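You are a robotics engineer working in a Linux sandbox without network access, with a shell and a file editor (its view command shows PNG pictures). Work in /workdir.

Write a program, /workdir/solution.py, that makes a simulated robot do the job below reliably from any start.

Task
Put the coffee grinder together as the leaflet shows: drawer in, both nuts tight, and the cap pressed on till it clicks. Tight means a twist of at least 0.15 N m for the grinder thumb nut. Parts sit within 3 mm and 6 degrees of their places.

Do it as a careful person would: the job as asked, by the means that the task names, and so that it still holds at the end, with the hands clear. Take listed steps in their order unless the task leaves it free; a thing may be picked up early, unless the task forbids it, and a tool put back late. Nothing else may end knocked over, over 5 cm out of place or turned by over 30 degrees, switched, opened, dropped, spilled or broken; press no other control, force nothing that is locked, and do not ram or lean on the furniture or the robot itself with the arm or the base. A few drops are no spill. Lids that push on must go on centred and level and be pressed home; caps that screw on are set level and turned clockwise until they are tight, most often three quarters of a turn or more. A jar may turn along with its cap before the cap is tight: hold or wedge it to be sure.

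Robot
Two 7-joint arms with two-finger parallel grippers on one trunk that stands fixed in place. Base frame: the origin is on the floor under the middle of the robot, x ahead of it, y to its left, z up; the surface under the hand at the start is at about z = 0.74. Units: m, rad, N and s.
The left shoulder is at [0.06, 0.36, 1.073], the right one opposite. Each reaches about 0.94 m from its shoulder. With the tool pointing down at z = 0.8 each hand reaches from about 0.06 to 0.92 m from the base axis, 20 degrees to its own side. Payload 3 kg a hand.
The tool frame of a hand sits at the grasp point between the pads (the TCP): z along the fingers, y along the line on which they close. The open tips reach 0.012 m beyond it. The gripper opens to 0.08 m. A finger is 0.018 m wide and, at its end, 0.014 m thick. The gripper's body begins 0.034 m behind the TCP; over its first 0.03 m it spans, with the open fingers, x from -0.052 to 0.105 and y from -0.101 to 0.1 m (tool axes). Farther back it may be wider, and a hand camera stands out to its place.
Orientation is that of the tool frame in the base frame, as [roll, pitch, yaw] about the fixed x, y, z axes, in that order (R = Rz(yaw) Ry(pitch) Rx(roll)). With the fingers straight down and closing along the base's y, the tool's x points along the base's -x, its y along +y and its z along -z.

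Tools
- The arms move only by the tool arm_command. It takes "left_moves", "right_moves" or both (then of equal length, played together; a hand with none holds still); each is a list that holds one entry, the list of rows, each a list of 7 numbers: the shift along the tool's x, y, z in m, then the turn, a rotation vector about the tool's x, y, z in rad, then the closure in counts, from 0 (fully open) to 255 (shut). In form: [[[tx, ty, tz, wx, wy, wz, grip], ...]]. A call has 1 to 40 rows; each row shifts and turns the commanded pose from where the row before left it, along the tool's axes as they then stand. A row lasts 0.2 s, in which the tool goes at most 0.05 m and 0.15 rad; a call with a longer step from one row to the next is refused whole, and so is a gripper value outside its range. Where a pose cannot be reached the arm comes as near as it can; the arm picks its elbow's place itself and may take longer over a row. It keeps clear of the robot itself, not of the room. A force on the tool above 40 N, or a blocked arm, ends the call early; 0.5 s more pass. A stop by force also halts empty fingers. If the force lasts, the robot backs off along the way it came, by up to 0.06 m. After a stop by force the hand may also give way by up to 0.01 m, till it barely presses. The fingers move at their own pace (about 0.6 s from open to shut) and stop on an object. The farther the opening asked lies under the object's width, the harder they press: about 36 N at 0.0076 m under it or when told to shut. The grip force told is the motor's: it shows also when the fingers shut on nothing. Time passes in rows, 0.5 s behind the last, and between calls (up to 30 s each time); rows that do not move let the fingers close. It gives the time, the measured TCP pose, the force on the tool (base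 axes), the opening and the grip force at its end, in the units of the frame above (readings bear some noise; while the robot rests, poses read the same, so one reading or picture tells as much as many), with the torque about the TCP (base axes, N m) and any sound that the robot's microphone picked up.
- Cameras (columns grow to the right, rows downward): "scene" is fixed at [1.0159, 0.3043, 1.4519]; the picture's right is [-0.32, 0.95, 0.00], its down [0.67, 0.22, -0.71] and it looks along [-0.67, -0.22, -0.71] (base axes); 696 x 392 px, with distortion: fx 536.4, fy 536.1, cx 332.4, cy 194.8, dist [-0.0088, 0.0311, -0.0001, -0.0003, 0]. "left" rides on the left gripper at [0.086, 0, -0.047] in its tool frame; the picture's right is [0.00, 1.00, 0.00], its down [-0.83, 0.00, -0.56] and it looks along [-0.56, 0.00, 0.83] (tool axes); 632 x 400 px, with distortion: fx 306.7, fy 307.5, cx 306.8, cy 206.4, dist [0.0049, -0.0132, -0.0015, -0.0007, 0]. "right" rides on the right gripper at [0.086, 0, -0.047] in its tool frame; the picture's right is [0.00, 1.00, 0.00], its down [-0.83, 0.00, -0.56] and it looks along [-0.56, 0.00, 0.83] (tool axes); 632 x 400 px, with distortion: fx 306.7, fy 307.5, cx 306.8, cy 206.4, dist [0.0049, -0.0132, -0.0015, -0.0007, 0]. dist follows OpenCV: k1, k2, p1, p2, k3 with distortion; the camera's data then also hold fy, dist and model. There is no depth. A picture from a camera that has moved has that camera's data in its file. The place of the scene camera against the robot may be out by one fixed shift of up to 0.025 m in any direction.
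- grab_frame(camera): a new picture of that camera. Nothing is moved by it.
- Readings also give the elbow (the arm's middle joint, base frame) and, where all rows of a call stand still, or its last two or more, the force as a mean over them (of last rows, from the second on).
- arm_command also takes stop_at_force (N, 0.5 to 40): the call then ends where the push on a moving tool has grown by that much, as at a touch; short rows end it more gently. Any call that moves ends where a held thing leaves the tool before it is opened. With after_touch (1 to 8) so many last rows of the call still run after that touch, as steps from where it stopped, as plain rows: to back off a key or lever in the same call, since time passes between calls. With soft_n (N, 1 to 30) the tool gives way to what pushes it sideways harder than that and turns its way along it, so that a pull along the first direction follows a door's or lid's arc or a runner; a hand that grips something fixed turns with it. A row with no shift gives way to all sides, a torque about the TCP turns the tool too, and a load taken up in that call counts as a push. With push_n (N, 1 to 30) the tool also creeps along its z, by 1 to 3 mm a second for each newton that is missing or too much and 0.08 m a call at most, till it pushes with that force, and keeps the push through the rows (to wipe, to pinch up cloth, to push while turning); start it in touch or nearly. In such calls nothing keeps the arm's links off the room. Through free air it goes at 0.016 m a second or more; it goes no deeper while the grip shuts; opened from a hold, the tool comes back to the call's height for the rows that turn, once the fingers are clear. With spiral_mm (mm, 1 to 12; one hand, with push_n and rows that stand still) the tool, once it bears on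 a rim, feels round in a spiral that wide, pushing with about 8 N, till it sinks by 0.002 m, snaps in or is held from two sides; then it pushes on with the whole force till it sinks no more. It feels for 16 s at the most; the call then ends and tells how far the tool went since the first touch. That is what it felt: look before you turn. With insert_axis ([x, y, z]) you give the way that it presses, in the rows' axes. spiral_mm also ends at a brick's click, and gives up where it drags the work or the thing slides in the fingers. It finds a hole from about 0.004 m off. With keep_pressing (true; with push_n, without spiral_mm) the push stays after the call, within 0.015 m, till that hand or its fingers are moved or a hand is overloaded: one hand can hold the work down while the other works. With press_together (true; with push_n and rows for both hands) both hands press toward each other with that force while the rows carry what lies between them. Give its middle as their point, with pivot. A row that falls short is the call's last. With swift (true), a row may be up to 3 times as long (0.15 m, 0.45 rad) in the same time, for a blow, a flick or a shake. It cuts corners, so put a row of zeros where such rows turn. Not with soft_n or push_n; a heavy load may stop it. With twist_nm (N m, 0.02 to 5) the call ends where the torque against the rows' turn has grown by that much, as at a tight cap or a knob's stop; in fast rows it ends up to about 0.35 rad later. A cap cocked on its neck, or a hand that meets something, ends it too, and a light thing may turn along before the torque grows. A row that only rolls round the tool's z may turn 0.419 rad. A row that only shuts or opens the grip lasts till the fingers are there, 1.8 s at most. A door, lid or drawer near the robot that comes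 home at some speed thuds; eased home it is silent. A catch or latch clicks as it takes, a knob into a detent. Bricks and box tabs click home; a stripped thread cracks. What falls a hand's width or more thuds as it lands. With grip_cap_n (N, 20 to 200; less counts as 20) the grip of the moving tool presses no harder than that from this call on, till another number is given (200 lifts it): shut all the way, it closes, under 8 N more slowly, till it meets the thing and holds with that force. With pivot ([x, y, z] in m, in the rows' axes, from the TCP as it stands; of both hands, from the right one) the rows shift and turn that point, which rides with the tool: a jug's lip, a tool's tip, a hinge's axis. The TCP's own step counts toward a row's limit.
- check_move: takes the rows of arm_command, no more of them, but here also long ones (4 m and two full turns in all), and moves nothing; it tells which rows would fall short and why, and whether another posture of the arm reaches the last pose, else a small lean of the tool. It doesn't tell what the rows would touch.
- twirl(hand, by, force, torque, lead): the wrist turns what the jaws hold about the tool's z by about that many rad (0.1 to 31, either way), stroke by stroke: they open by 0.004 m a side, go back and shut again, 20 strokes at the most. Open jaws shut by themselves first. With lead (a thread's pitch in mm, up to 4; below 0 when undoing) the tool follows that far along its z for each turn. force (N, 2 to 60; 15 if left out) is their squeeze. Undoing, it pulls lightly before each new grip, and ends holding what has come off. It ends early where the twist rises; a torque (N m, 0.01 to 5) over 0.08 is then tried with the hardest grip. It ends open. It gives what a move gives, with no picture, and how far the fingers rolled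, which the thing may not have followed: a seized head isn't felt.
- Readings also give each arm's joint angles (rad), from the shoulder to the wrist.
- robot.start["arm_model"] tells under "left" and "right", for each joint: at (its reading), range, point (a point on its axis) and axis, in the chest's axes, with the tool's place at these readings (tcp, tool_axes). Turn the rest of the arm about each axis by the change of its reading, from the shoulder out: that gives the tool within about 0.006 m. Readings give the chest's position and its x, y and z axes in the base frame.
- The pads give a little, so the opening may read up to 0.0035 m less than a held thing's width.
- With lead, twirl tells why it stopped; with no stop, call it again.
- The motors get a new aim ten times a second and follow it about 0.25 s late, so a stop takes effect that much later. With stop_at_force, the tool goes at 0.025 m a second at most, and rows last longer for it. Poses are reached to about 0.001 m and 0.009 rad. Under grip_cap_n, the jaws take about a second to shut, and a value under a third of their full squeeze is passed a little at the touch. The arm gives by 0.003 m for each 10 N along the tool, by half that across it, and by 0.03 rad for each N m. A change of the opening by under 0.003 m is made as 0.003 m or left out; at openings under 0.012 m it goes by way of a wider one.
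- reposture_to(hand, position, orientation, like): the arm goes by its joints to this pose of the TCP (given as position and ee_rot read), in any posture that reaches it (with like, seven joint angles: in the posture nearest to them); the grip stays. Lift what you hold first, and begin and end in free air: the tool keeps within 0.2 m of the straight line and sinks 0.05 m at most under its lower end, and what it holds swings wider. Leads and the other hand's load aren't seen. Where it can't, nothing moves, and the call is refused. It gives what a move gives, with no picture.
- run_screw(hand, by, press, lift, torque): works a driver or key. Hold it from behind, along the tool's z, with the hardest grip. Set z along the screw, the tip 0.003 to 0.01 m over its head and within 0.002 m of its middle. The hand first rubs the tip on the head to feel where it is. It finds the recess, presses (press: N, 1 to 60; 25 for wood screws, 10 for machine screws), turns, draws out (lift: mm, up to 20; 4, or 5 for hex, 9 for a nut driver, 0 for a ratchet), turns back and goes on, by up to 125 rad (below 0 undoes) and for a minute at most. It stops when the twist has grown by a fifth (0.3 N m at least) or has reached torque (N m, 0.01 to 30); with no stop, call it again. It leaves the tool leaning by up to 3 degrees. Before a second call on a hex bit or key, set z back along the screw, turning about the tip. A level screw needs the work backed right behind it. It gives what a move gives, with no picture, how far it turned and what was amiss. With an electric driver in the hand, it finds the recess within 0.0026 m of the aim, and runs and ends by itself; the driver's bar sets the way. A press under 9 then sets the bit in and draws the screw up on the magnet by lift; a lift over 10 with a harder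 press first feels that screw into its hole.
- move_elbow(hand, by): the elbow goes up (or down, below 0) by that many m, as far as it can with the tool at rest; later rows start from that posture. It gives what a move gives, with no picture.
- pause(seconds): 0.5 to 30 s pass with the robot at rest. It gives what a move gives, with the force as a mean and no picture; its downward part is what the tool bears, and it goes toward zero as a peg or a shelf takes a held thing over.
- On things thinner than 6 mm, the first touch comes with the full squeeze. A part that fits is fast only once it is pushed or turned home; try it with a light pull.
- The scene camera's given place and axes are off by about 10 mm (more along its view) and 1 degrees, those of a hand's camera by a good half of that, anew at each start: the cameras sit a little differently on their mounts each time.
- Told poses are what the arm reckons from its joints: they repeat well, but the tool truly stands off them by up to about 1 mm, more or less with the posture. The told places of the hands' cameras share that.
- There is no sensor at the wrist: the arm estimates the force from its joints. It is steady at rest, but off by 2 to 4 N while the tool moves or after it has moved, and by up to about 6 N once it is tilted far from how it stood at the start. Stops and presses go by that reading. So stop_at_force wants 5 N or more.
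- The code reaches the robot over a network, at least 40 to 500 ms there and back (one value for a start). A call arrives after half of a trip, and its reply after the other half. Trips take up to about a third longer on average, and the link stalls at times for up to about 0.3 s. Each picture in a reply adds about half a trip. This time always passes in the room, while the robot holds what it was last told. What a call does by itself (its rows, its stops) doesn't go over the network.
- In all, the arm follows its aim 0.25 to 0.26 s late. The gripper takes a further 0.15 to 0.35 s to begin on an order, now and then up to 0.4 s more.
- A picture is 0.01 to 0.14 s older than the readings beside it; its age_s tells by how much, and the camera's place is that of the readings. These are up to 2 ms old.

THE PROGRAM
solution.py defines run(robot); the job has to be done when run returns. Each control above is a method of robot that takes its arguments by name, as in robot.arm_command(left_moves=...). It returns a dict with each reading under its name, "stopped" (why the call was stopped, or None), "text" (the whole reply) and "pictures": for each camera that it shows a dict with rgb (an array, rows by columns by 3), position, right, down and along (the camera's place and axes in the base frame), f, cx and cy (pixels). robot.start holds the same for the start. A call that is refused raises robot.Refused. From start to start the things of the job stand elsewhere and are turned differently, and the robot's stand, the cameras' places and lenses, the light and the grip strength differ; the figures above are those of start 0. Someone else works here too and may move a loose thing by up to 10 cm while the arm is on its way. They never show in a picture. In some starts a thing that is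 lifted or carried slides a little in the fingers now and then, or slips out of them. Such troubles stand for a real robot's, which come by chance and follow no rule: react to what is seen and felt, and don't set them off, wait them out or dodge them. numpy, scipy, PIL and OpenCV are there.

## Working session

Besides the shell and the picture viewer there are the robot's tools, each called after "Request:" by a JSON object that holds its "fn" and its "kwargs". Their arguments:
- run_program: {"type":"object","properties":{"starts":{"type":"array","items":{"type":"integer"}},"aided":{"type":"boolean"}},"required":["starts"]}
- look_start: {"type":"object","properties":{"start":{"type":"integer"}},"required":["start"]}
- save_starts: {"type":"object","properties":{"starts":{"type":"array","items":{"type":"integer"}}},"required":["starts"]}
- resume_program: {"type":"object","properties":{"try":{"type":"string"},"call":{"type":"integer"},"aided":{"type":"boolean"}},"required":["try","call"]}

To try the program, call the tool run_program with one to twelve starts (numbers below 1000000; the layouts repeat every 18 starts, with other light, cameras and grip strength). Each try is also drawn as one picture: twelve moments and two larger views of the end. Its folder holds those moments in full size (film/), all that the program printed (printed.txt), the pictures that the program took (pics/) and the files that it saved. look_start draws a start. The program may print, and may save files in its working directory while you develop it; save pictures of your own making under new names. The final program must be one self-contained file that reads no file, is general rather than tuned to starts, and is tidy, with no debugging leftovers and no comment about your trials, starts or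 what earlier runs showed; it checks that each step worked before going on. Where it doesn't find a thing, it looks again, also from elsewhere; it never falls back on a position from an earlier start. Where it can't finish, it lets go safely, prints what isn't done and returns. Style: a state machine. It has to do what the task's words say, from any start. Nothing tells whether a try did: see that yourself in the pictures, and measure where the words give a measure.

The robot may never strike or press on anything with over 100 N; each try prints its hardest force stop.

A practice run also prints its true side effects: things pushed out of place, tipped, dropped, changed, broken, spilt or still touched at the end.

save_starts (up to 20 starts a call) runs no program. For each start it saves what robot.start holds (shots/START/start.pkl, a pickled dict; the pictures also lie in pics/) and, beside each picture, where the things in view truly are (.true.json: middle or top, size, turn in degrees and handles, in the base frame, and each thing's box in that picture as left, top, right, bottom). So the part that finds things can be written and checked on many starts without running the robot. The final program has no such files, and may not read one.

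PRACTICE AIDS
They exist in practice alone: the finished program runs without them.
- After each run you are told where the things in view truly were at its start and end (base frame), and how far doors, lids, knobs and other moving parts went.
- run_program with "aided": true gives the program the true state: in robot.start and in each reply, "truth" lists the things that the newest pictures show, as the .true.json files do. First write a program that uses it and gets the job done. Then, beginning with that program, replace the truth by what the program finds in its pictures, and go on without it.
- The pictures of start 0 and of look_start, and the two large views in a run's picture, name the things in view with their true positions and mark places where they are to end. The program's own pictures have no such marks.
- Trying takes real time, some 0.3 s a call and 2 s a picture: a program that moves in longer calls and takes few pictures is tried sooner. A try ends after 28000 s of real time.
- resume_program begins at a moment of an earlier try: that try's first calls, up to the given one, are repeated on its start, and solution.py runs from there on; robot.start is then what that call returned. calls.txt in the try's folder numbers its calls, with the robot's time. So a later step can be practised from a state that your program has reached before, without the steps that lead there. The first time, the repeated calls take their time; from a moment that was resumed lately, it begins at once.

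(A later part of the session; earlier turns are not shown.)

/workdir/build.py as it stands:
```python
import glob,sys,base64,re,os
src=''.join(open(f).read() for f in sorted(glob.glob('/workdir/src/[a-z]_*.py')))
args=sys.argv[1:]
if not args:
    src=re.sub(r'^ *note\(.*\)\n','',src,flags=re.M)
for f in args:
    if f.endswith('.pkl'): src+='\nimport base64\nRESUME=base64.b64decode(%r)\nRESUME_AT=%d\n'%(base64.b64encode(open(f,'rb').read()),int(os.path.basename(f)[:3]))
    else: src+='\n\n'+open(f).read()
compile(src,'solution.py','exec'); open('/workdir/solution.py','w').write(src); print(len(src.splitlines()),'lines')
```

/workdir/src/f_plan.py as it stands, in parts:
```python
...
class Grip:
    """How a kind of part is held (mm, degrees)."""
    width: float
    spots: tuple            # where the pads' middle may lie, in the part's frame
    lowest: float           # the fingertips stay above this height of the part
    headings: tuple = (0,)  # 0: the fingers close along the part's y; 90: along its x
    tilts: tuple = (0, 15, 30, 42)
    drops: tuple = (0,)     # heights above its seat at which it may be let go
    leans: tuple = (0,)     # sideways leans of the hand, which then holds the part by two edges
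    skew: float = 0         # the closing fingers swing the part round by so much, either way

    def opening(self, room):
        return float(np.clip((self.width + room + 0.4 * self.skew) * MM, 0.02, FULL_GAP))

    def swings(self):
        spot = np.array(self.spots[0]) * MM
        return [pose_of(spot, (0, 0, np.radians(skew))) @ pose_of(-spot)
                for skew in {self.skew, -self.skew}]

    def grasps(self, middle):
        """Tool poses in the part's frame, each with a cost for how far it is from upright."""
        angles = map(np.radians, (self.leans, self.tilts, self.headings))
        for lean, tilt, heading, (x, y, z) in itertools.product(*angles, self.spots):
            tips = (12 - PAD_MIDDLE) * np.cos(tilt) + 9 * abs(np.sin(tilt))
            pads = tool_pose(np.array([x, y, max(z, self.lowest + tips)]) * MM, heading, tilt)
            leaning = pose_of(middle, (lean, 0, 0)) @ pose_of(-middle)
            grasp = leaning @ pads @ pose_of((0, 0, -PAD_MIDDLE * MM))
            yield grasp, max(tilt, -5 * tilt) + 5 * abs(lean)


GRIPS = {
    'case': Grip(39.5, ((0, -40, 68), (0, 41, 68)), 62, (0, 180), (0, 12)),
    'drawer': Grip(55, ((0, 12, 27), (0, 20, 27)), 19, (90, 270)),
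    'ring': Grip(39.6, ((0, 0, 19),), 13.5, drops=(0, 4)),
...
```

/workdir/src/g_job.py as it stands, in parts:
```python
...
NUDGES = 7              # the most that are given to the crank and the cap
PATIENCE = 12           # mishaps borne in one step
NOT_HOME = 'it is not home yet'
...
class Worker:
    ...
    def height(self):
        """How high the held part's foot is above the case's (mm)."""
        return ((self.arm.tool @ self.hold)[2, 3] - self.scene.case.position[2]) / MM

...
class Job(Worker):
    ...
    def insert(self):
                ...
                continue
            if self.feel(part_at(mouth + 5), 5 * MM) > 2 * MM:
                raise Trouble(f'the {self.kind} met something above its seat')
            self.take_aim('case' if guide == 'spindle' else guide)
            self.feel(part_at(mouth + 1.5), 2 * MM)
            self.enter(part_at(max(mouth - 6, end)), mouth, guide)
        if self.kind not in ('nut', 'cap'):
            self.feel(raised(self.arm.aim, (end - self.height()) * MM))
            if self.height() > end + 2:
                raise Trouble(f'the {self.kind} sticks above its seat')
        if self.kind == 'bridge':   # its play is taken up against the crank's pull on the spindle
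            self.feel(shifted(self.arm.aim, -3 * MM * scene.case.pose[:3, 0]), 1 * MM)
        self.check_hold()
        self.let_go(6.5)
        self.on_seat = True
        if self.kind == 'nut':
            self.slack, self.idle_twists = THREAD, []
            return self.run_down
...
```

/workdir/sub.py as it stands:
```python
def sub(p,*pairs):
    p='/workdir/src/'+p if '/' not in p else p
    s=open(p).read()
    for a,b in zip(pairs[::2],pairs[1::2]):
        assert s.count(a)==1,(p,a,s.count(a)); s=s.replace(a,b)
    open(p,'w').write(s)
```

```bash
cd /workdir && cp -r src src_bak12 && PYTHONPATH=/workdir python3 - <<'P'
from sub import sub
sub('f_plan.py',
"""    skew: float = 0         # the closing fingers swing the part round by so much, either way
""","""    skew: float = 0         # the closing fingers swing the part round by so much, either way
    weak: tuple = ()        # those of the spots that are far from its centre of weight
""",
'''        """Tool poses in the part's frame, each with a cost for how far it is from upright."""
''','''        """Tool poses in the part's frame, each with a cost for how slanted or weak it is."""
''',
"""            yield grasp, max(tilt, -5 * tilt) + 5 * abs(lean)
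""","""            yield grasp, max(tilt, -5 * tilt) + 5 * abs(lean) + 3 * ((x, y, z) in self.weak)
""",
"""    'case': Grip(39.5, ((0, -40, 68), (0, 41, 68)), 62, (0, 180), (0, 12)),
""","""    'case': Grip(40.5, ((0, -40, 68), (0, 41, 68)), 62, (0, 180), (0, 12), weak=((0, -40, 68),)),
""")
sub('g_job.py',
"""            if self.height() > end + 2:
""","""            if self.height() > end + SHORTFALL:
""",
"""PATIENCE = 12 ""","""SHORTFALL = 6           # mm short of its seat, a part is still let go to sink home by itself
PATIENCE = 16 """)
P
diff -r src_bak12 src; cat t_plan.py | head -30; ls t_work.py && head -30 t_work.py
```

```text
diff -r src_bak12/f_plan.py src/f_plan.py
17a18
>     weak: tuple = ()        # those of the spots that are far from its centre of weight
28c29
<         """Tool poses in the part's frame, each with a cost for how far it is from upright."""
---
>         """Tool poses in the part's frame, each with a cost for how slanted or weak it is."""
35c36
<             yield grasp, max(tilt, -5 * tilt) + 5 * abs(lean)
---
>             yield grasp, max(tilt, -5 * tilt) + 5 * abs(lean) + 3 * ((x, y, z) in self.weak)
39c40
<     'case': Grip(39.5, ((0, -40, 68), (0, 41, 68)), 62, (0, 180), (0, 12)),
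---
>     'case': Grip(40.5, ((0, -40, 68), (0, 41, 68)), 62, (0, 180), (0, 12), weak=((0, -40, 68),)),
diff -r src_bak12/g_job.py src/g_job.py
37c37,38
< PATIENCE = 12           # mishaps borne in one step
---
> SHORTFALL = 6           # mm short of its seat, a part is still let go to sink home by itself
> PATIENCE = 16           # mishaps borne in one step
568c569
<             if self.height() > end + 2:
---
>             if self.height() > end + SHORTFALL:
from dev import *
import dev,__main__
ims=[]
for s in sys.argv[2:]:
    sc=pickle.load(open(f'v/scene{s}.pkl','rb'))
    for n,b in sc.things.items(): b.shape=SHAPES[kind_of(n)]
    sc.strays=set(); R=FakeRobot(int(s.split('_')[0])); arms=[Arm(R,'left'),Arm(R,'right')]; NOTES.clear(); t=time.time()
    moves=plan_workplace(sc,arms); P=[(k,x) for k,x in enumerate(NOTES) if x[0]=='place']; i=min(range(len(P)),key=lambda i:P[i][1][3])
    f=lambda N:' '.join(f"{x[1][:3]}:"+(f"{x[2].arm.name[0]}{np.degrees(np.arcsin(x[2].grasp[2,0])):.0f}={x[2].cost:.1f}" if x[2] else 'None') for x in N)
    print(s,'best %.1f at %d/%d'%(P[i][1][3],i,len(P)),[(n,(g[:2,3]*1e3).astype(int).tolist()) for n,g in moves],f(NOTES[(P[i-1][0]+1 if i else 0):P[i][0]]).replace('-0=','='),round(time.time()-t),'s',flush=True)
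    for n,g in moves[:-1]: sc.things[n+' x']=Body(SHAPES[kind_of(n)],raised(g,.06))
    im=show_scene(sc,[(sc.case.pose,(0,255,0))]+([(moves[-1][1],(0,0,255))] if moves else [])); cv2.putText(im,str(s),(5,20),0,.7,(255,255,255),2); ims.append(im[:,20:300])
cv2.imwrite(sys.argv[1],hcat(ims))
t_work.py
from dev import *
for s in sys.argv[1:]:
    sc=pickle.load(open(f'v/scene{s}.pkl','rb'))
    for n,b in sc.things.items(): b.shape=SHAPES[kind_of(n)]
    sc.strays=set(); R=FakeRobot(int(s)); arms=[Arm(R,'left'),Arm(R,'right')]; NOTES.clear(); t=time.time()
    moves=plan_workplace(sc,arms); print(s,'%.1f'%min(x[3] for x in NOTES if x[0]=='place'),[n for n,g in moves],round(time.time()-t),flush=True)
    pickle.dump(moves,open(f'v/work{s}.pkl','wb'))
```

```bash
cd /workdir && ls && diff -r src src_bak12; cat t_work.py | head -60
```

```text
ba.py
build.py
delta0.npy
dev.py
dv.py
explore_lib.py
fin.py
final_v1.py
final_v2.py
lay.py
lg
lp.py
m_case.py
m_parts.py
meas.py
meas_end.py
mkdrop.py
mont.py
pfit.py
pics
runs
sheet.py
shots
solution.py
src
src_bak1
src_bak10
src_bak11
src_bak12
src_bak2
src_bak3
src_bak4
src_bak5
src_bak6
src_bak7
src_bak8
src_bak9
start0
sub.py
t_116.py
t_16.py
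t_6.py
t_6b.py
t_6c.py
t_6d.py
t_6e.py
t_78.py
t_78b.py
t_81.py
t_9.py
t_a.py
t_b.py
t_ba.py
t_br.py
t_cap.py
t_cg.py
t_col.py
t_cs.py
t_cs2.py
t_d.py
t_det.py
t_dr.py
t_el.py
t_f.py
t_fall.py
t_flip.py
t_fs.py
t_h.py
t_in.py
t_k.py
t_ln.py
t_mk.py
t_n.py
t_nm.py
t_nut.py
t_off.py
t_plan.py
t_prof.py
t_pu.py
t_q.py
t_r.py
t_scene.py
t_sh.py
t_sl.py
t_sp.py
t_st.py
t_tr.py
t_ts.py
t_v.py
t_v2.py
t_v3.py
t_work.py
t_x.py
tab.py
v
x_cm.py
x_drop.py
x_exp.py
x_log.py
x_stop.py
x_track.py
x_tw.py
diff -r src/f_plan.py src_bak12/f_plan.py
18d17
<     weak: tuple = ()        # those of the spots that are far from its centre of weight
29c28
<         """Tool poses in the part's frame, each with a cost for how slanted or weak it is."""
---
>         """Tool poses in the part's frame, each with a cost for how far it is from upright."""
36c35
<             yield grasp, max(tilt, -5 * tilt) + 5 * abs(lean) + 3 * ((x, y, z) in self.weak)
---
>             yield grasp, max(tilt, -5 * tilt) + 5 * abs(lean)
40c39
<     'case': Grip(40.5, ((0, -40, 68), (0, 41, 68)), 62, (0, 180), (0, 12), weak=((0, -40, 68),)),
---
>     'case': Grip(39.5, ((0, -40, 68), (0, 41, 68)), 62, (0, 180), (0, 12)),
diff -r src/g_job.py src_bak12/g_job.py
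37,38c37
< SHORTFALL = 6           # mm short of its seat, a part is still let go to sink home by itself
< PATIENCE = 16           # mishaps borne in one step
---
> PATIENCE = 12           # mishaps borne in one step
569c568
<             if self.height() > end + SHORTFALL:
---
>             if self.height() > end + 2:
from dev import *
for s in sys.argv[1:]:
    sc=pickle.load(open(f'v/scene{s}.pkl','rb'))
    for n,b in sc.things.items(): b.shape=SHAPES[kind_of(n)]
    sc.strays=set(); R=FakeRobot(int(s)); arms=[Arm(R,'left'),Arm(R,'right')]; NOTES.clear(); t=time.time()
    moves=plan_workplace(sc,arms); print(s,'%.1f'%min(x[3] for x in NOTES if x[0]=='place'),[n for n,g in moves],round(time.time()-t),flush=True)
    pickle.dump(moves,open(f'v/work{s}.pkl','wb'))
```

```bash
cd /workdir && python3 build.py && wc solution.py && awk 'length>100' solution.py | head; grep -n "note(" solution.py | head; cat dev.py | head -40; nproc
```

```text
2690 lines
  2690  15760 131383 solution.py
import glob,pickle,time,json,sys
SRC=''.join(open(f).read() for f in sorted(glob.glob('/workdir/src/[a-z]_*.py')))
exec(compile(SRC,'SRC','exec'))
np.set_printoptions(precision=2,suppress=True,linewidth=170)
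from lay import truth
from dv import hcat,vcat
def tool_of(r,h): return pose_of(r[h+'_position'],Rotation.from_euler('xyz',r[h+'_ee_rot']).as_rotvec())
def load_survey(path):
    eyes={'left':Eye(),'right':Eye()}
    return eyes,[View(eyes[l['hand']],l['pic'],tool_of(l['r'],l['hand']),l['r'][l['hand']+'_finger_gap']) for l in pickle.load(open(path,'rb'))]
NAMES={'grinder case':('case',[0,-.002]),'grounds drawer':('drawer',[0,-.027]),'grinding ring':('ring',[0,0]),'grinder spindle':('spindle',[0,0]),'brass hopper':('hopper',[0,0]),'green bridge':('bridge',[0,0]),'black spacer':('spacer',[0,0]),'grinder crank':('crank',[-.0375,0]),'grinder thumb nut':('nut',[0,0]),'red dome cap':('cap',[0,0]),'spindle block':('block',[0,0]),'bridge rest':('rest',[0,0])}
def true_bodies(s):
    o=[]
    for t in truth(s):
        if t['name'] in NAMES:
            k,off=NAMES[t['name']]; o.append((k,Body(SHAPES[k],level([*t['centre'][:2],t['foot_top_z'][0]],np.radians(t['yaw']))@pose_of([*off,0]))))
    return o
def overlay(v,bodies,scenery=(),sc=3,pad=12,maxs=400):
    uv=[]
    for b in bodies:
        P,T=b.shape.edges(place(inverse(b.pose),v.pose[:3,3])); P=place(b.pose,P); uv.append(v.project(P[v.sees(P,list({*bodies,*scenery}))]))
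    uv=np.vstack(uv)
    if not len(uv): return np.zeros((10,10,3),np.uint8)
    lo=np.clip(uv.min(0)-pad,0,None).astype(int); hi=np.minimum(uv.max(0)+pad,v.size).astype(int); sc=min(sc,maxs/max(hi-lo))
    im=cv2.resize(v.rgb[lo[1]:hi[1],lo[0]:hi[0],::-1],None,fx=sc,fy=sc,interpolation=cv2.INTER_CUBIC); im=(255*(im/255.)**0.7).astype(np.uint8)
    for u in (uv-lo+.5)*sc-.5: cv2.circle(im,tuple(np.round(u*16).astype(int)),12,(255,0,255),-1,cv2.LINE_AA,4)
    return im
NOTES=[]
def note(*a): NOTES.append(a)
class FakeRobot:
    def __init__(s,n): s.start=pickle.load(open(f'/workdir/shots/{n}/start.pkl','rb'))
def pstr(p): return f"{p.name:8s} {p.arm.name[0]} tilt {np.degrees(np.arccos(-p.grasp[2,2])):.0f} drop {p.drop*1e3:.0f} cost {p.cost:.1f}" if p else 'None'
def show_scene(sc,poses=()):
    h=sc.relief().heights; h=cv2.dilate(h,disc(.0015)); im=np.dstack([np.clip((h-TABLE)*1500,0,195)+60*(h>TABLE+.001)]*3).astype(np.uint8); im[...,0]|=(sc.table*90).astype(np.uint8)
    for p,col in poses:
        for pts in ([[-.064,-.06,0],[.064,-.06,0],[.064,.064,0],[-.064,.064,0]],[[-.033,-.06,0],[.033,-.06,0],[.033,-.175,0],[-.033,-.175,0]]):
            i,j=Relief.cells(place(p,np.array(pts))); cv2.polylines(im,[np.c_[j,i].astype(np.int32)],True,col,2)
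    return cv2.resize(im[::-1,::-1][:620,80:660],None,fx=.65,fy=.65,interpolation=cv2.INTER_AREA)

def unpack(d):
2
```

```bash
cd /workdir && sed -n 1,420p src/g_job.py
```

```text
# ---------------------------------------------------------------------------------------------
# The job
# ---------------------------------------------------------------------------------------------

# Survey pictures: the camera's x and y (m), the tool's heading and tilt (degrees).
SURVEY = {
    'right': ((0.30, -0.24, 0, 20), (0.45, 0.05, -50, 15), (0.55, -0.05, 90, 15),
              (0.76, -0.12, 150, 10)),
    'left': ((0.42, 0.2, -90, 15), (0.42, -0.12, -90, 20), (0.66, 0.14, -90, 15),
             (0.70, 0.0, -150, 10), (0.59, 0.02, 0, 10), (0.36, -0.15, 10, 15),
             (0.33, 0.08, 0, 20)),
}
SURVEY_HEIGHT = TABLE + 0.31
IN_HAND = leeway((0.6, 0.4, 0.15), (0.1, 0.5, 0.1))
# Ways in which a part may have slid in the fingers: down (mm), and round between them (degrees).
SLIDES = ((2.5, 0), (5, 0), (8, 0), (11, 0), (14, 0), (17, 0), (20, 0),
          (0, 6), (0, -6), (0, 12), (0, -12), (3, 8), (3, -8))
# Some can also turn about another of their own axes there (degrees).
SWIVELS = {'crank': (0, 0, 5), 'bridge': (4, 0, 0)}
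ON_SEAT = leeway((0.4, 0.4, 2), (1, 1.5, 3))
IN_SLOT = leeway((0.4, 3, 0.3), (0.2, 0.2, 0.5))
ON_SPINDLE = leeway((3, 3, 0.2), (0.5, 0.5, 3))
AS_GUIDE = leeway((1, 1, 0.15), (0.6, 0.6, 2))
TOUCH = 6               # N
SHOVE = 20              # N
CAP_PRESS = 34          # N
TIGHT = 0.15            # N m
PITCH = 1 * MM
THREAD = 5.95 * MM      # a nut runs down this far before it begins to bear
TWIST_STEP = 0.18       # rad
TWISTS = 8              # the wrist's torque is noisy, and is taken as a mean over so many steps
CORNER = 0.15 * MM      # the jaws part by more than this as they slip over a corner of the knurl
OVERSHOOT = 3 * MM      # the cap is pushed this far past the axis, through the spindle's play
NUDGES = 7              # the most that are given to the crank and the cap
SHORTFALL = 6           # mm short of its seat, a part is still let go to sink home by itself
PATIENCE = 16           # mishaps borne in one step
NOT_HOME = 'it is not home yet'


def fit_in_hand(part, view, scenery, swivel):
    """Fits a held part to the view, trying the ways in which it may have slid if it matches ill."""
    pads, start = view.tool @ pose_of((0, 0, PAD_MIDDLE * MM)), part.pose
    refine([part], [view], scenery, IN_HAND, (1.5, 1, 0.7), pads)
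    fits = [(merit(part, [view], scenery), part.pose)]
    doubt = leeway((0.6, 0.4, 1), (0.1, 2, 0.1) + 0.6 * swivel)
    slides = itertools.product(((0, 0), *SLIDES), (0, 1, -1) if swivel.any() else (0,))
    for (sunk, swung), side in slides if fits[0][0] < 0.85 else ():
        swing = pads @ pose_of(turn=(0, np.radians(swung), 0)) @ inverse(pads)
        part.pose = raised(swing @ start @ pose_of(turn=np.radians(side * swivel)), -sunk * MM)
        refine([part], [view], scenery, doubt, (2.5, 1.5, 1, 0.7), pads)
        turned = norm(turn_of(inverse(start) @ part.pose))
        fits.append((merit(part, [view], scenery) - 0.06 - 0.7 * turned, part.pose))
    _, part.pose = best_of(fits)


class Worker:
    """What the states of the job share: the work in hand, and ways of moving and looking."""

    def __init__(self, robot):
        self.arms = [Arm(robot, 'left'), Arm(robot, 'right')]
        self.arm = None         # the arm at work; the other one is parked
        self.scene = None
        self.plan = None
        self.hold = None        # the pose of the held part in the tool frame

    @property
    def done(self):
        return self.scene.fitted if self.scene else []

    @property
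    def step(self):
        return STEPS[min(len(self.done), len(STEPS) - 1)]

    @property
    def kind(self):
        return kind_of(self.plan.name)

    @property
    def part(self):
        return self.scene.things[self.plan.name]

    # -- moving -------------------------------------------------------------------------------

    def unhindered(self, stopped):
        if stopped:
            raise Trouble(f'the move was stopped: {stopped}')

    def go(self, poses):
        """A move that nothing should get in the way of."""
        self.unhindered(self.arm.follow(poses))

    def by_readiness(self):
        return sorted(self.arms, key=lambda arm: arm is not self.arm)

    def use(self, arm):
        """Parks the other arm and makes this one the arm at work."""
        if arm is not self.arm:
            if self.arm is not None:
                self.park()
            self.arm = arm

    def park(self):
        self.travel(tool_pose((0.35, self.arm.side * 0.62, 1.2), self.arm.side * 0.6))

    def travel(self, goal):
        """Takes the tool up, over everything on the way, and down to the goal."""
        arm = self.arm
        arm.raise_elbow()
        start = arm.aim
        ends = arm.porches(np.array([start, goal]))
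        if not np.allclose(ends[1], goal):
            next(other for other in self.arms if other is not arm).square_shoulder()
        way = np.array([ends[0], *arm.swing(*ends)])
        floors = np.full(len(way), SURVEY_HEIGHT)
        if self.scene is not None:
            points, held = np.vstack([HAND_CLOUD, finger_cloud(FULL_GAP), finger_cloud(0.03)]), []
            if self.hold is not None:
                points = np.vstack([points, place(self.hold, self.part.shape.cloud)])
                held = [self.plan.name]
            points = carried(way, points)
            lacking = self.scene.relief(*held).under(points, 12 * MM) + 0.02 - points[..., 2]
            floors = way[:, 2, 3] + lacking.max(1)
        way[:, 2, 3] = np.linspace(*np.maximum(ends[:, 2, 3], floors.max()), len(way))
        way = arm.within_reach(way, maximum_filter1d(floors, 3))
        step = 0.015 if self.hold is not None and self.kind == 'case' else 0.045
        stages = [start, way[0], *way, way[-1], goal]
        self.go([p for a, b in zip(stages, stages[1:]) for p in straight(a, b, step, 3.2 * step)])

    def feel(self, goal, step=4 * MM, force=TOUCH):
        """Moves to the goal till it touches something; returns how far short of it it ends."""
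        arm = self.arm
        way = unit(goal[:3, 3] - arm.aim[:3, 3])
        offset = arm.aim[:3, 3] - arm.tool[:3, 3]
        arm.follow(straight(arm.aim, goal, step), stop_at_force=force)
        note('feel', (goal[:3, 3] - offset - arm.tool[:3, 3]) @ way, arm.reading['stopped'], arm)
        return (goal[:3, 3] - offset - arm.tool[:3, 3]) @ way

    def rise(self, height):
        return self.feel(raised(self.arm.aim, height), 5 * MM, 8)

    def height(self):
        """How high the held part's foot is above the case's (mm)."""
        return ((self.arm.tool @ self.hold)[2, 3] - self.scene.case.position[2]) / MM

    def enter(self, goal, mouth, guide):
        """Takes the held part down to the goal, past the mouth of its guide. If it stands on the
        rim, it is pushed a little harder, and then feels for the hole in a spiral."""
        arm, scene = self.arm, self.scene
        for force in (TOUCH, 1.5 * TOUCH):
            self.feel(goal, 1.5 * MM, force)
            note('entered', self.height())
            if self.height() < mouth - 2.5:
                return
        down = [float(value) for value in -arm.aim[2, :3]]
        arm.follow([arm.aim] * 2, push_n=7, spiral_mm=3, insert_axis=down)
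        arm.aim = arm.tool
        note('grope', self.height())
        if self.height() > mouth - 2.5:
            raise Trouble(f'the {self.kind} does not go on to its guide')
        dragged = (arm.tool @ self.hold - self.seat(guide))[:3, 3] * [1, 1, 0]
        if norm(dragged) > 2 * MM and not scene.track('case', [arm.look()]):
            scene.move('case', shifted(scene.case.pose, dragged))
        self.take_aim()

    def straddle(self, name, grip, seat, room):
        """Brings the fingers down, with this much room, on both sides of a part at this seat in the
        case's frame. Returns False if the hand can't get there."""
        pose = self.scene.case.pose @ seat
        cost, arm, grasp = plan_straddle(name, grip, pose, self.scene, self.by_readiness())
        if not np.isfinite(cost):
            return False
        self.use(arm)
        arm.ask_gap(FULL_GAP)
        self.travel(raised(pose @ grasp, HOVER))
        self.track_case([arm.look()])
        arm.set_gap(grip.opening(room))
        if self.feel(self.scene.case.pose @ seat @ grasp, 5 * MM) > 2 * MM:
            raise Trouble(f'the fingers met something on the way to the {name}')
        return True

    def on_spindle(self):
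        """Whether the held part has been threaded on the spindle."""
        off = (self.arm.tool @ self.hold - self.seat())[:2, 3]
        guides = [guide for _, guide in self.step.mouths]
        return 'spindle' in guides and norm(off) < 5 * MM and self.height() < SPINDLE_TOP - 2.5

    def holds_part(self):
        return -4.5 * MM < self.arm.gap - self.plan.grip.width * MM < 2 * MM

    def check_hold(self):
        if not self.holds_part():
            raise Trouble(f'the {self.kind} is not in the fingers')

    def let_go(self, room=8):
        self.arm.set_gap(self.plan.grip.opening(room))
        self.part.pose = self.arm.tool @ self.hold
        self.hold = None

    # -- looking ------------------------------------------------------------------------------

    def look_round(self, arm, attempt):
        """This arm's pictures of the table; each further attempt takes them from elsewhere."""
        self.use(arm)
        arm.ask_gap(FULL_GAP)
        aside = place(level((0, 0, 0), 2.4 * attempt), np.array([0.025 * bool(attempt), 0, 0]))
        views = []
        for x, y, heading, tilt in SURVEY[arm.name]:
            pose = tool_pose((x, y, SURVEY_HEIGHT) + aside, *np.radians([heading, tilt]))
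            self.travel(shifted(pose, -pose[:3, :3] @ CAMERA * [1, 1, 0]))
            views.append(arm.look())
        return views

    def facing(self, point, tool):
        """The tool pose, shifted on the level till the camera sees the point past the load."""
        slope = 0.5
        if self.hold is not None:
            x, _, z = (place(self.hold, self.part.shape.cloud) - CAMERA).T
            slope = np.clip((-x / z).min() / 2, 0.1, slope)
        ray, toward = tool[:3, :3] @ (-slope, 0, 1), point - place(tool, CAMERA)
        return shifted(tool, toward - ray * toward[2] / ray[2])

    def look_at(self, point, height):
        """Pictures of a point from this high above the table, from two sides."""
        headings = np.radians(np.arange(0, 360, 20))
        poses = np.array([self.facing(point, tool_pose((TABLE + height) * UP, heading, 0.25))
                          for heading in headings])
        relief = self.scene.relief(*([] if self.hold is None else [self.plan.name]))
        costs = arm_costs(self.arm, poses, relief) + hand_costs(poses, (FULL_GAP,), relief, relief)
        views = []
        while len(views) < 2 and np.isfinite(costs.min()):
            self.travel(poses[costs.argmin()])
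            views.append(self.arm.look())
            if self.hold is not None:
                views[-1].foreground.append(Body(self.part.shape, views[-1].tool @ self.hold))
            costs[abs(wrap(headings - headings[costs.argmin()])) < 1.5] = np.inf
        if not views:
            raise Trouble('there is no place to look from')
        return views

    def sight(self):
        """Takes a picture, and measures in it how the held part sits in the fingers."""
        self.check_hold()
        view, part, scenery = self.arm.look(), self.part, self.scene.bodies()
        part.pose = view.tool @ self.hold
        fit_in_hand(part, view, scenery, np.array(SWIVELS.get(self.kind, (0, 0, 0))))
        hold = inverse(view.tool) @ part.pose
        note('held', self.plan.name, part, [view], merit(part, [view], scenery), inverse(self.hold) @ hold)
        self.hold = hold
        return view

    def track_case(self, views):
        if not self.scene.track('case', views):
            raise Trouble('the case is not where it was')

    def take_aim(self, guide='case'):
        """Measures the held part, the case and the guide in one picture."""
        scene, views = self.scene, [self.sight()]
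        self.track_case(views)
        if guide != 'case':
            score, pose = scene.fit(guide, views, scene.things[guide].pose, AS_GUIDE, (2, 1.2, 0.7))
            if score > 0.5:
                scene.move(guide, pose)

    def seat(self, guide='case'):
        """Where the part of this step belongs, lined up with the top of its guide."""
        case = self.scene.case
        seat = level(place(case.pose, self.step.pose[:3, 3]), yaw_of(case.pose))
        if guide != 'case':
            body = self.scene.things[guide]
            seat[:2, 3] = place(body.pose, body.shape.solids[0].corners[:, 1].max() * UP)[:2]
        return seat

    def tool_for(self, pose):
        """The tool pose that brings the held part to this pose."""
        return pose @ self.plan.put_turn @ inverse(self.hold)

    def find_on_seat(self, views):
        """Fits this step's part at its seat or short of it; False if the views don't show it."""
        scene, step = self.scene, self.step
        self.part.pose = scene.case.pose @ step.resting
        self.track_case(views)
        way, doubt, most = (UP, ON_SEAT, 22) if step.mouths else (np.array([0, -1, 0]), IN_SLOT, 60)
        fits = []
        for short in range(0, most, 3):
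            pose = scene.case.pose @ shifted(step.resting, short * MM * way)
            score, pose = scene.fit(step.name, views, pose, doubt, (2.5, 1.5, 0.8))
            fits.append((score - 0.005 * min(short, 15), pose))
        score, self.part.pose = best_of(fits)
        return score > CONVINCING

    def seated(self):
        """Whether this step's part was last seen as near to its place as it has to be."""
        off = inverse(self.scene.case.pose @ self.step.resting) @ self.part.pose
        note('check', self.step.name, '', off)
        turn = np.degrees(turn_of(off))
        return (norm(off[:3, 3]) < 2.8 * MM and norm(turn[:2]) < 6
                and (abs(turn[2]) < 4 or not self.part.shape.period))

    def crank_turn(self, views):
        """How far the views show the crank turned from where the leaflet has it, either way."""
        case = self.scene.case.pose
        starts = [case @ level((0, 0, 0), turn) @ CRANK.resting
                  for turn in np.radians(np.arange(-20, 21, 5))]
        score, pose = best_of([self.scene.fit('crank', views, start, ON_SEAT, (4, 2.5, 1.5, 0.8))
                               for start in starts])
        if score < CONVINCING:
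            raise Trouble('the crank is not seen on the spindle')
        note('check', 'crank turn', score, inverse(case @ CRANK.resting) @ pose)
        self.scene.move('crank', pose)
        return abs(yaw_of(inverse(case) @ pose))

    def cap_offset(self, views):
        """How far the views show the cap from the case's axis, in the case's frame."""
        case = self.scene.case.pose
        score, pose = best_of([self.scene.fit('cap', views, start, ON_SPINDLE, (2.5, 1.5, 0.8))
                               for start in poses_beside(case @ CAP.pose, 1.5 * MM)])
        if score < CONVINCING:
            raise Trouble('the cap is not seen on the spindle')
        note('check', 'cap offset', score, inverse(case @ CAP.pose) @ pose)
        return place(inverse(case), pose[:3, 3]) * [1, 1, 0]


class Job(Worker):
    """The state machine. Each state is a method that returns the next state, or None at the end.

    survey -> choose, which leads on to one of
        pick -> slide_in -> push_drawer -> check -> choose          (the drawer)
        pick -> insert -> check -> choose                           (parts that are laid on)
        pick -> insert -> run_down -> tighten -> check -> choose    (the nuts)
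        pick -> insert -> press_cap -> check -> choose              (the cap)
        pick -> set_down -> choose, or shove_case -> survey         (to make room)
        inspect -> finish                                           (once all parts are fitted)
    A part that is not home goes from check to amend; a crank or a spindle that is askew, from
    inspect to point_crank or centre_spindle and back. Any other mishap leads to recover, and too
    many in one step to give_up.
    """

    def __init__(self, robot):
        super().__init__(robot)
        self.state = self.survey
        self.origin = None      # where the held part was taken from
        self.goal = None        # where it is to stand on the table, if it is not bound for its seat
        self.retries = 0        # how often it was offered to its seat in vain
        self.agenda = None      # moves on the table that come first; None till they are planned
        self.on_seat = False    # this step's part was let go at its seat
        self.fast = False       # and, if a nut or the cap, has come tight or clicked
        self.slack = 0.0        # how far a nut has yet to run down
        self.idle_twists = []   # what the wrist reads there while nothing resists it
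        self.loose = []         # parts that sit at their seats, but may not be fast
        self.inspections = 0    # of the whole grinder
        self.turn = None        # how far the last one found the crank turned,
        self.lean = None        # and the cap off the axis
        self.mishaps = []       # of this step

    def run(self):
        while self.state is not None:
            note('state', self.state.__name__, self)
            try:
                self.state = self.state()
            except FAULTS as fault:
                note('fault', fault)
                self.state = self.setback(str(fault), self.recover)

    def setback(self, reason, remedy):
        """Tells of a mishap, and returns the state that deals with it as long as patience lasts."""
        print(f'{self.step.name}: {reason}')
        self.mishaps.append(reason)
        return remedy if len(self.mishaps) <= PATIENCE else self.give_up

    def survey(self):
        """Looks over the whole table with both hands' cameras."""
        if self.arm is None:
            for self.arm in self.arms[::-1]:
                self.go([raised(self.arm.aim, max(SURVEY_HEIGHT + 0.03 - self.arm.aim[2, 3], 0))])
        arms = self.arms[::-1] if self.scene is None else self.by_readiness()
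        views = [view for arm in arms for view in self.look_round(arm, len(self.mishaps))]
        if self.scene is None:
            self.scene = Scene(views)
        else:
            self.scene.take_stock(views)
        self.agenda = None
        return self.choose

    def choose(self):
        """Plans the next move: a fallen part set upright, one on the table that makes room, or
        this step's part to its seat."""
        scene, step, arms = self.scene, self.step, self.by_readiness()
        self.plan, self.goal, self.retries, self.on_seat, self.fast = None, None, 0, False, False
        for name in ('case', step.name):
            if name not in scene.things:
                scene.strays.add(name)
                raise Trouble(f'the {name} was not found')
        if len(self.done) == len(STEPS):
            return self.inspect
        in_order = not scene.fallen and not scene.case.leans
        if self.agenda is None and in_order:
            self.agenda = [] if self.done else plan_workplace(scene, arms)
        foreseen = bool(self.agenda) and in_order
        if foreseen:
            name, self.goal = self.agenda.pop(0)
            self.plan = plan_table_move(name, scene.things, scene.ground, self.goal, arms)
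        elif scene.case.leans:
            self.plan, self.goal = plan_unpropping('case', scene, arms)
            self.retries = 1
        else:
            self.plan, self.goal = plan_next(scene, arms)
            if self.plan is None:
                return self.setback('there is no room to take the part', self.shove_case)
        if self.plan is None:
            raise Trouble('no way was found to make the next move')
        if self.goal is None or foreseen:
            return self.pick
        return self.setback(f'the {self.kind} has to be moved on the table first', self.pick)

    def shove_case(self):
        """Pushes the case a little way off, to make room for the hand."""
        shove = plan_shove(self.scene, self.by_readiness())
        if shove is None:
```

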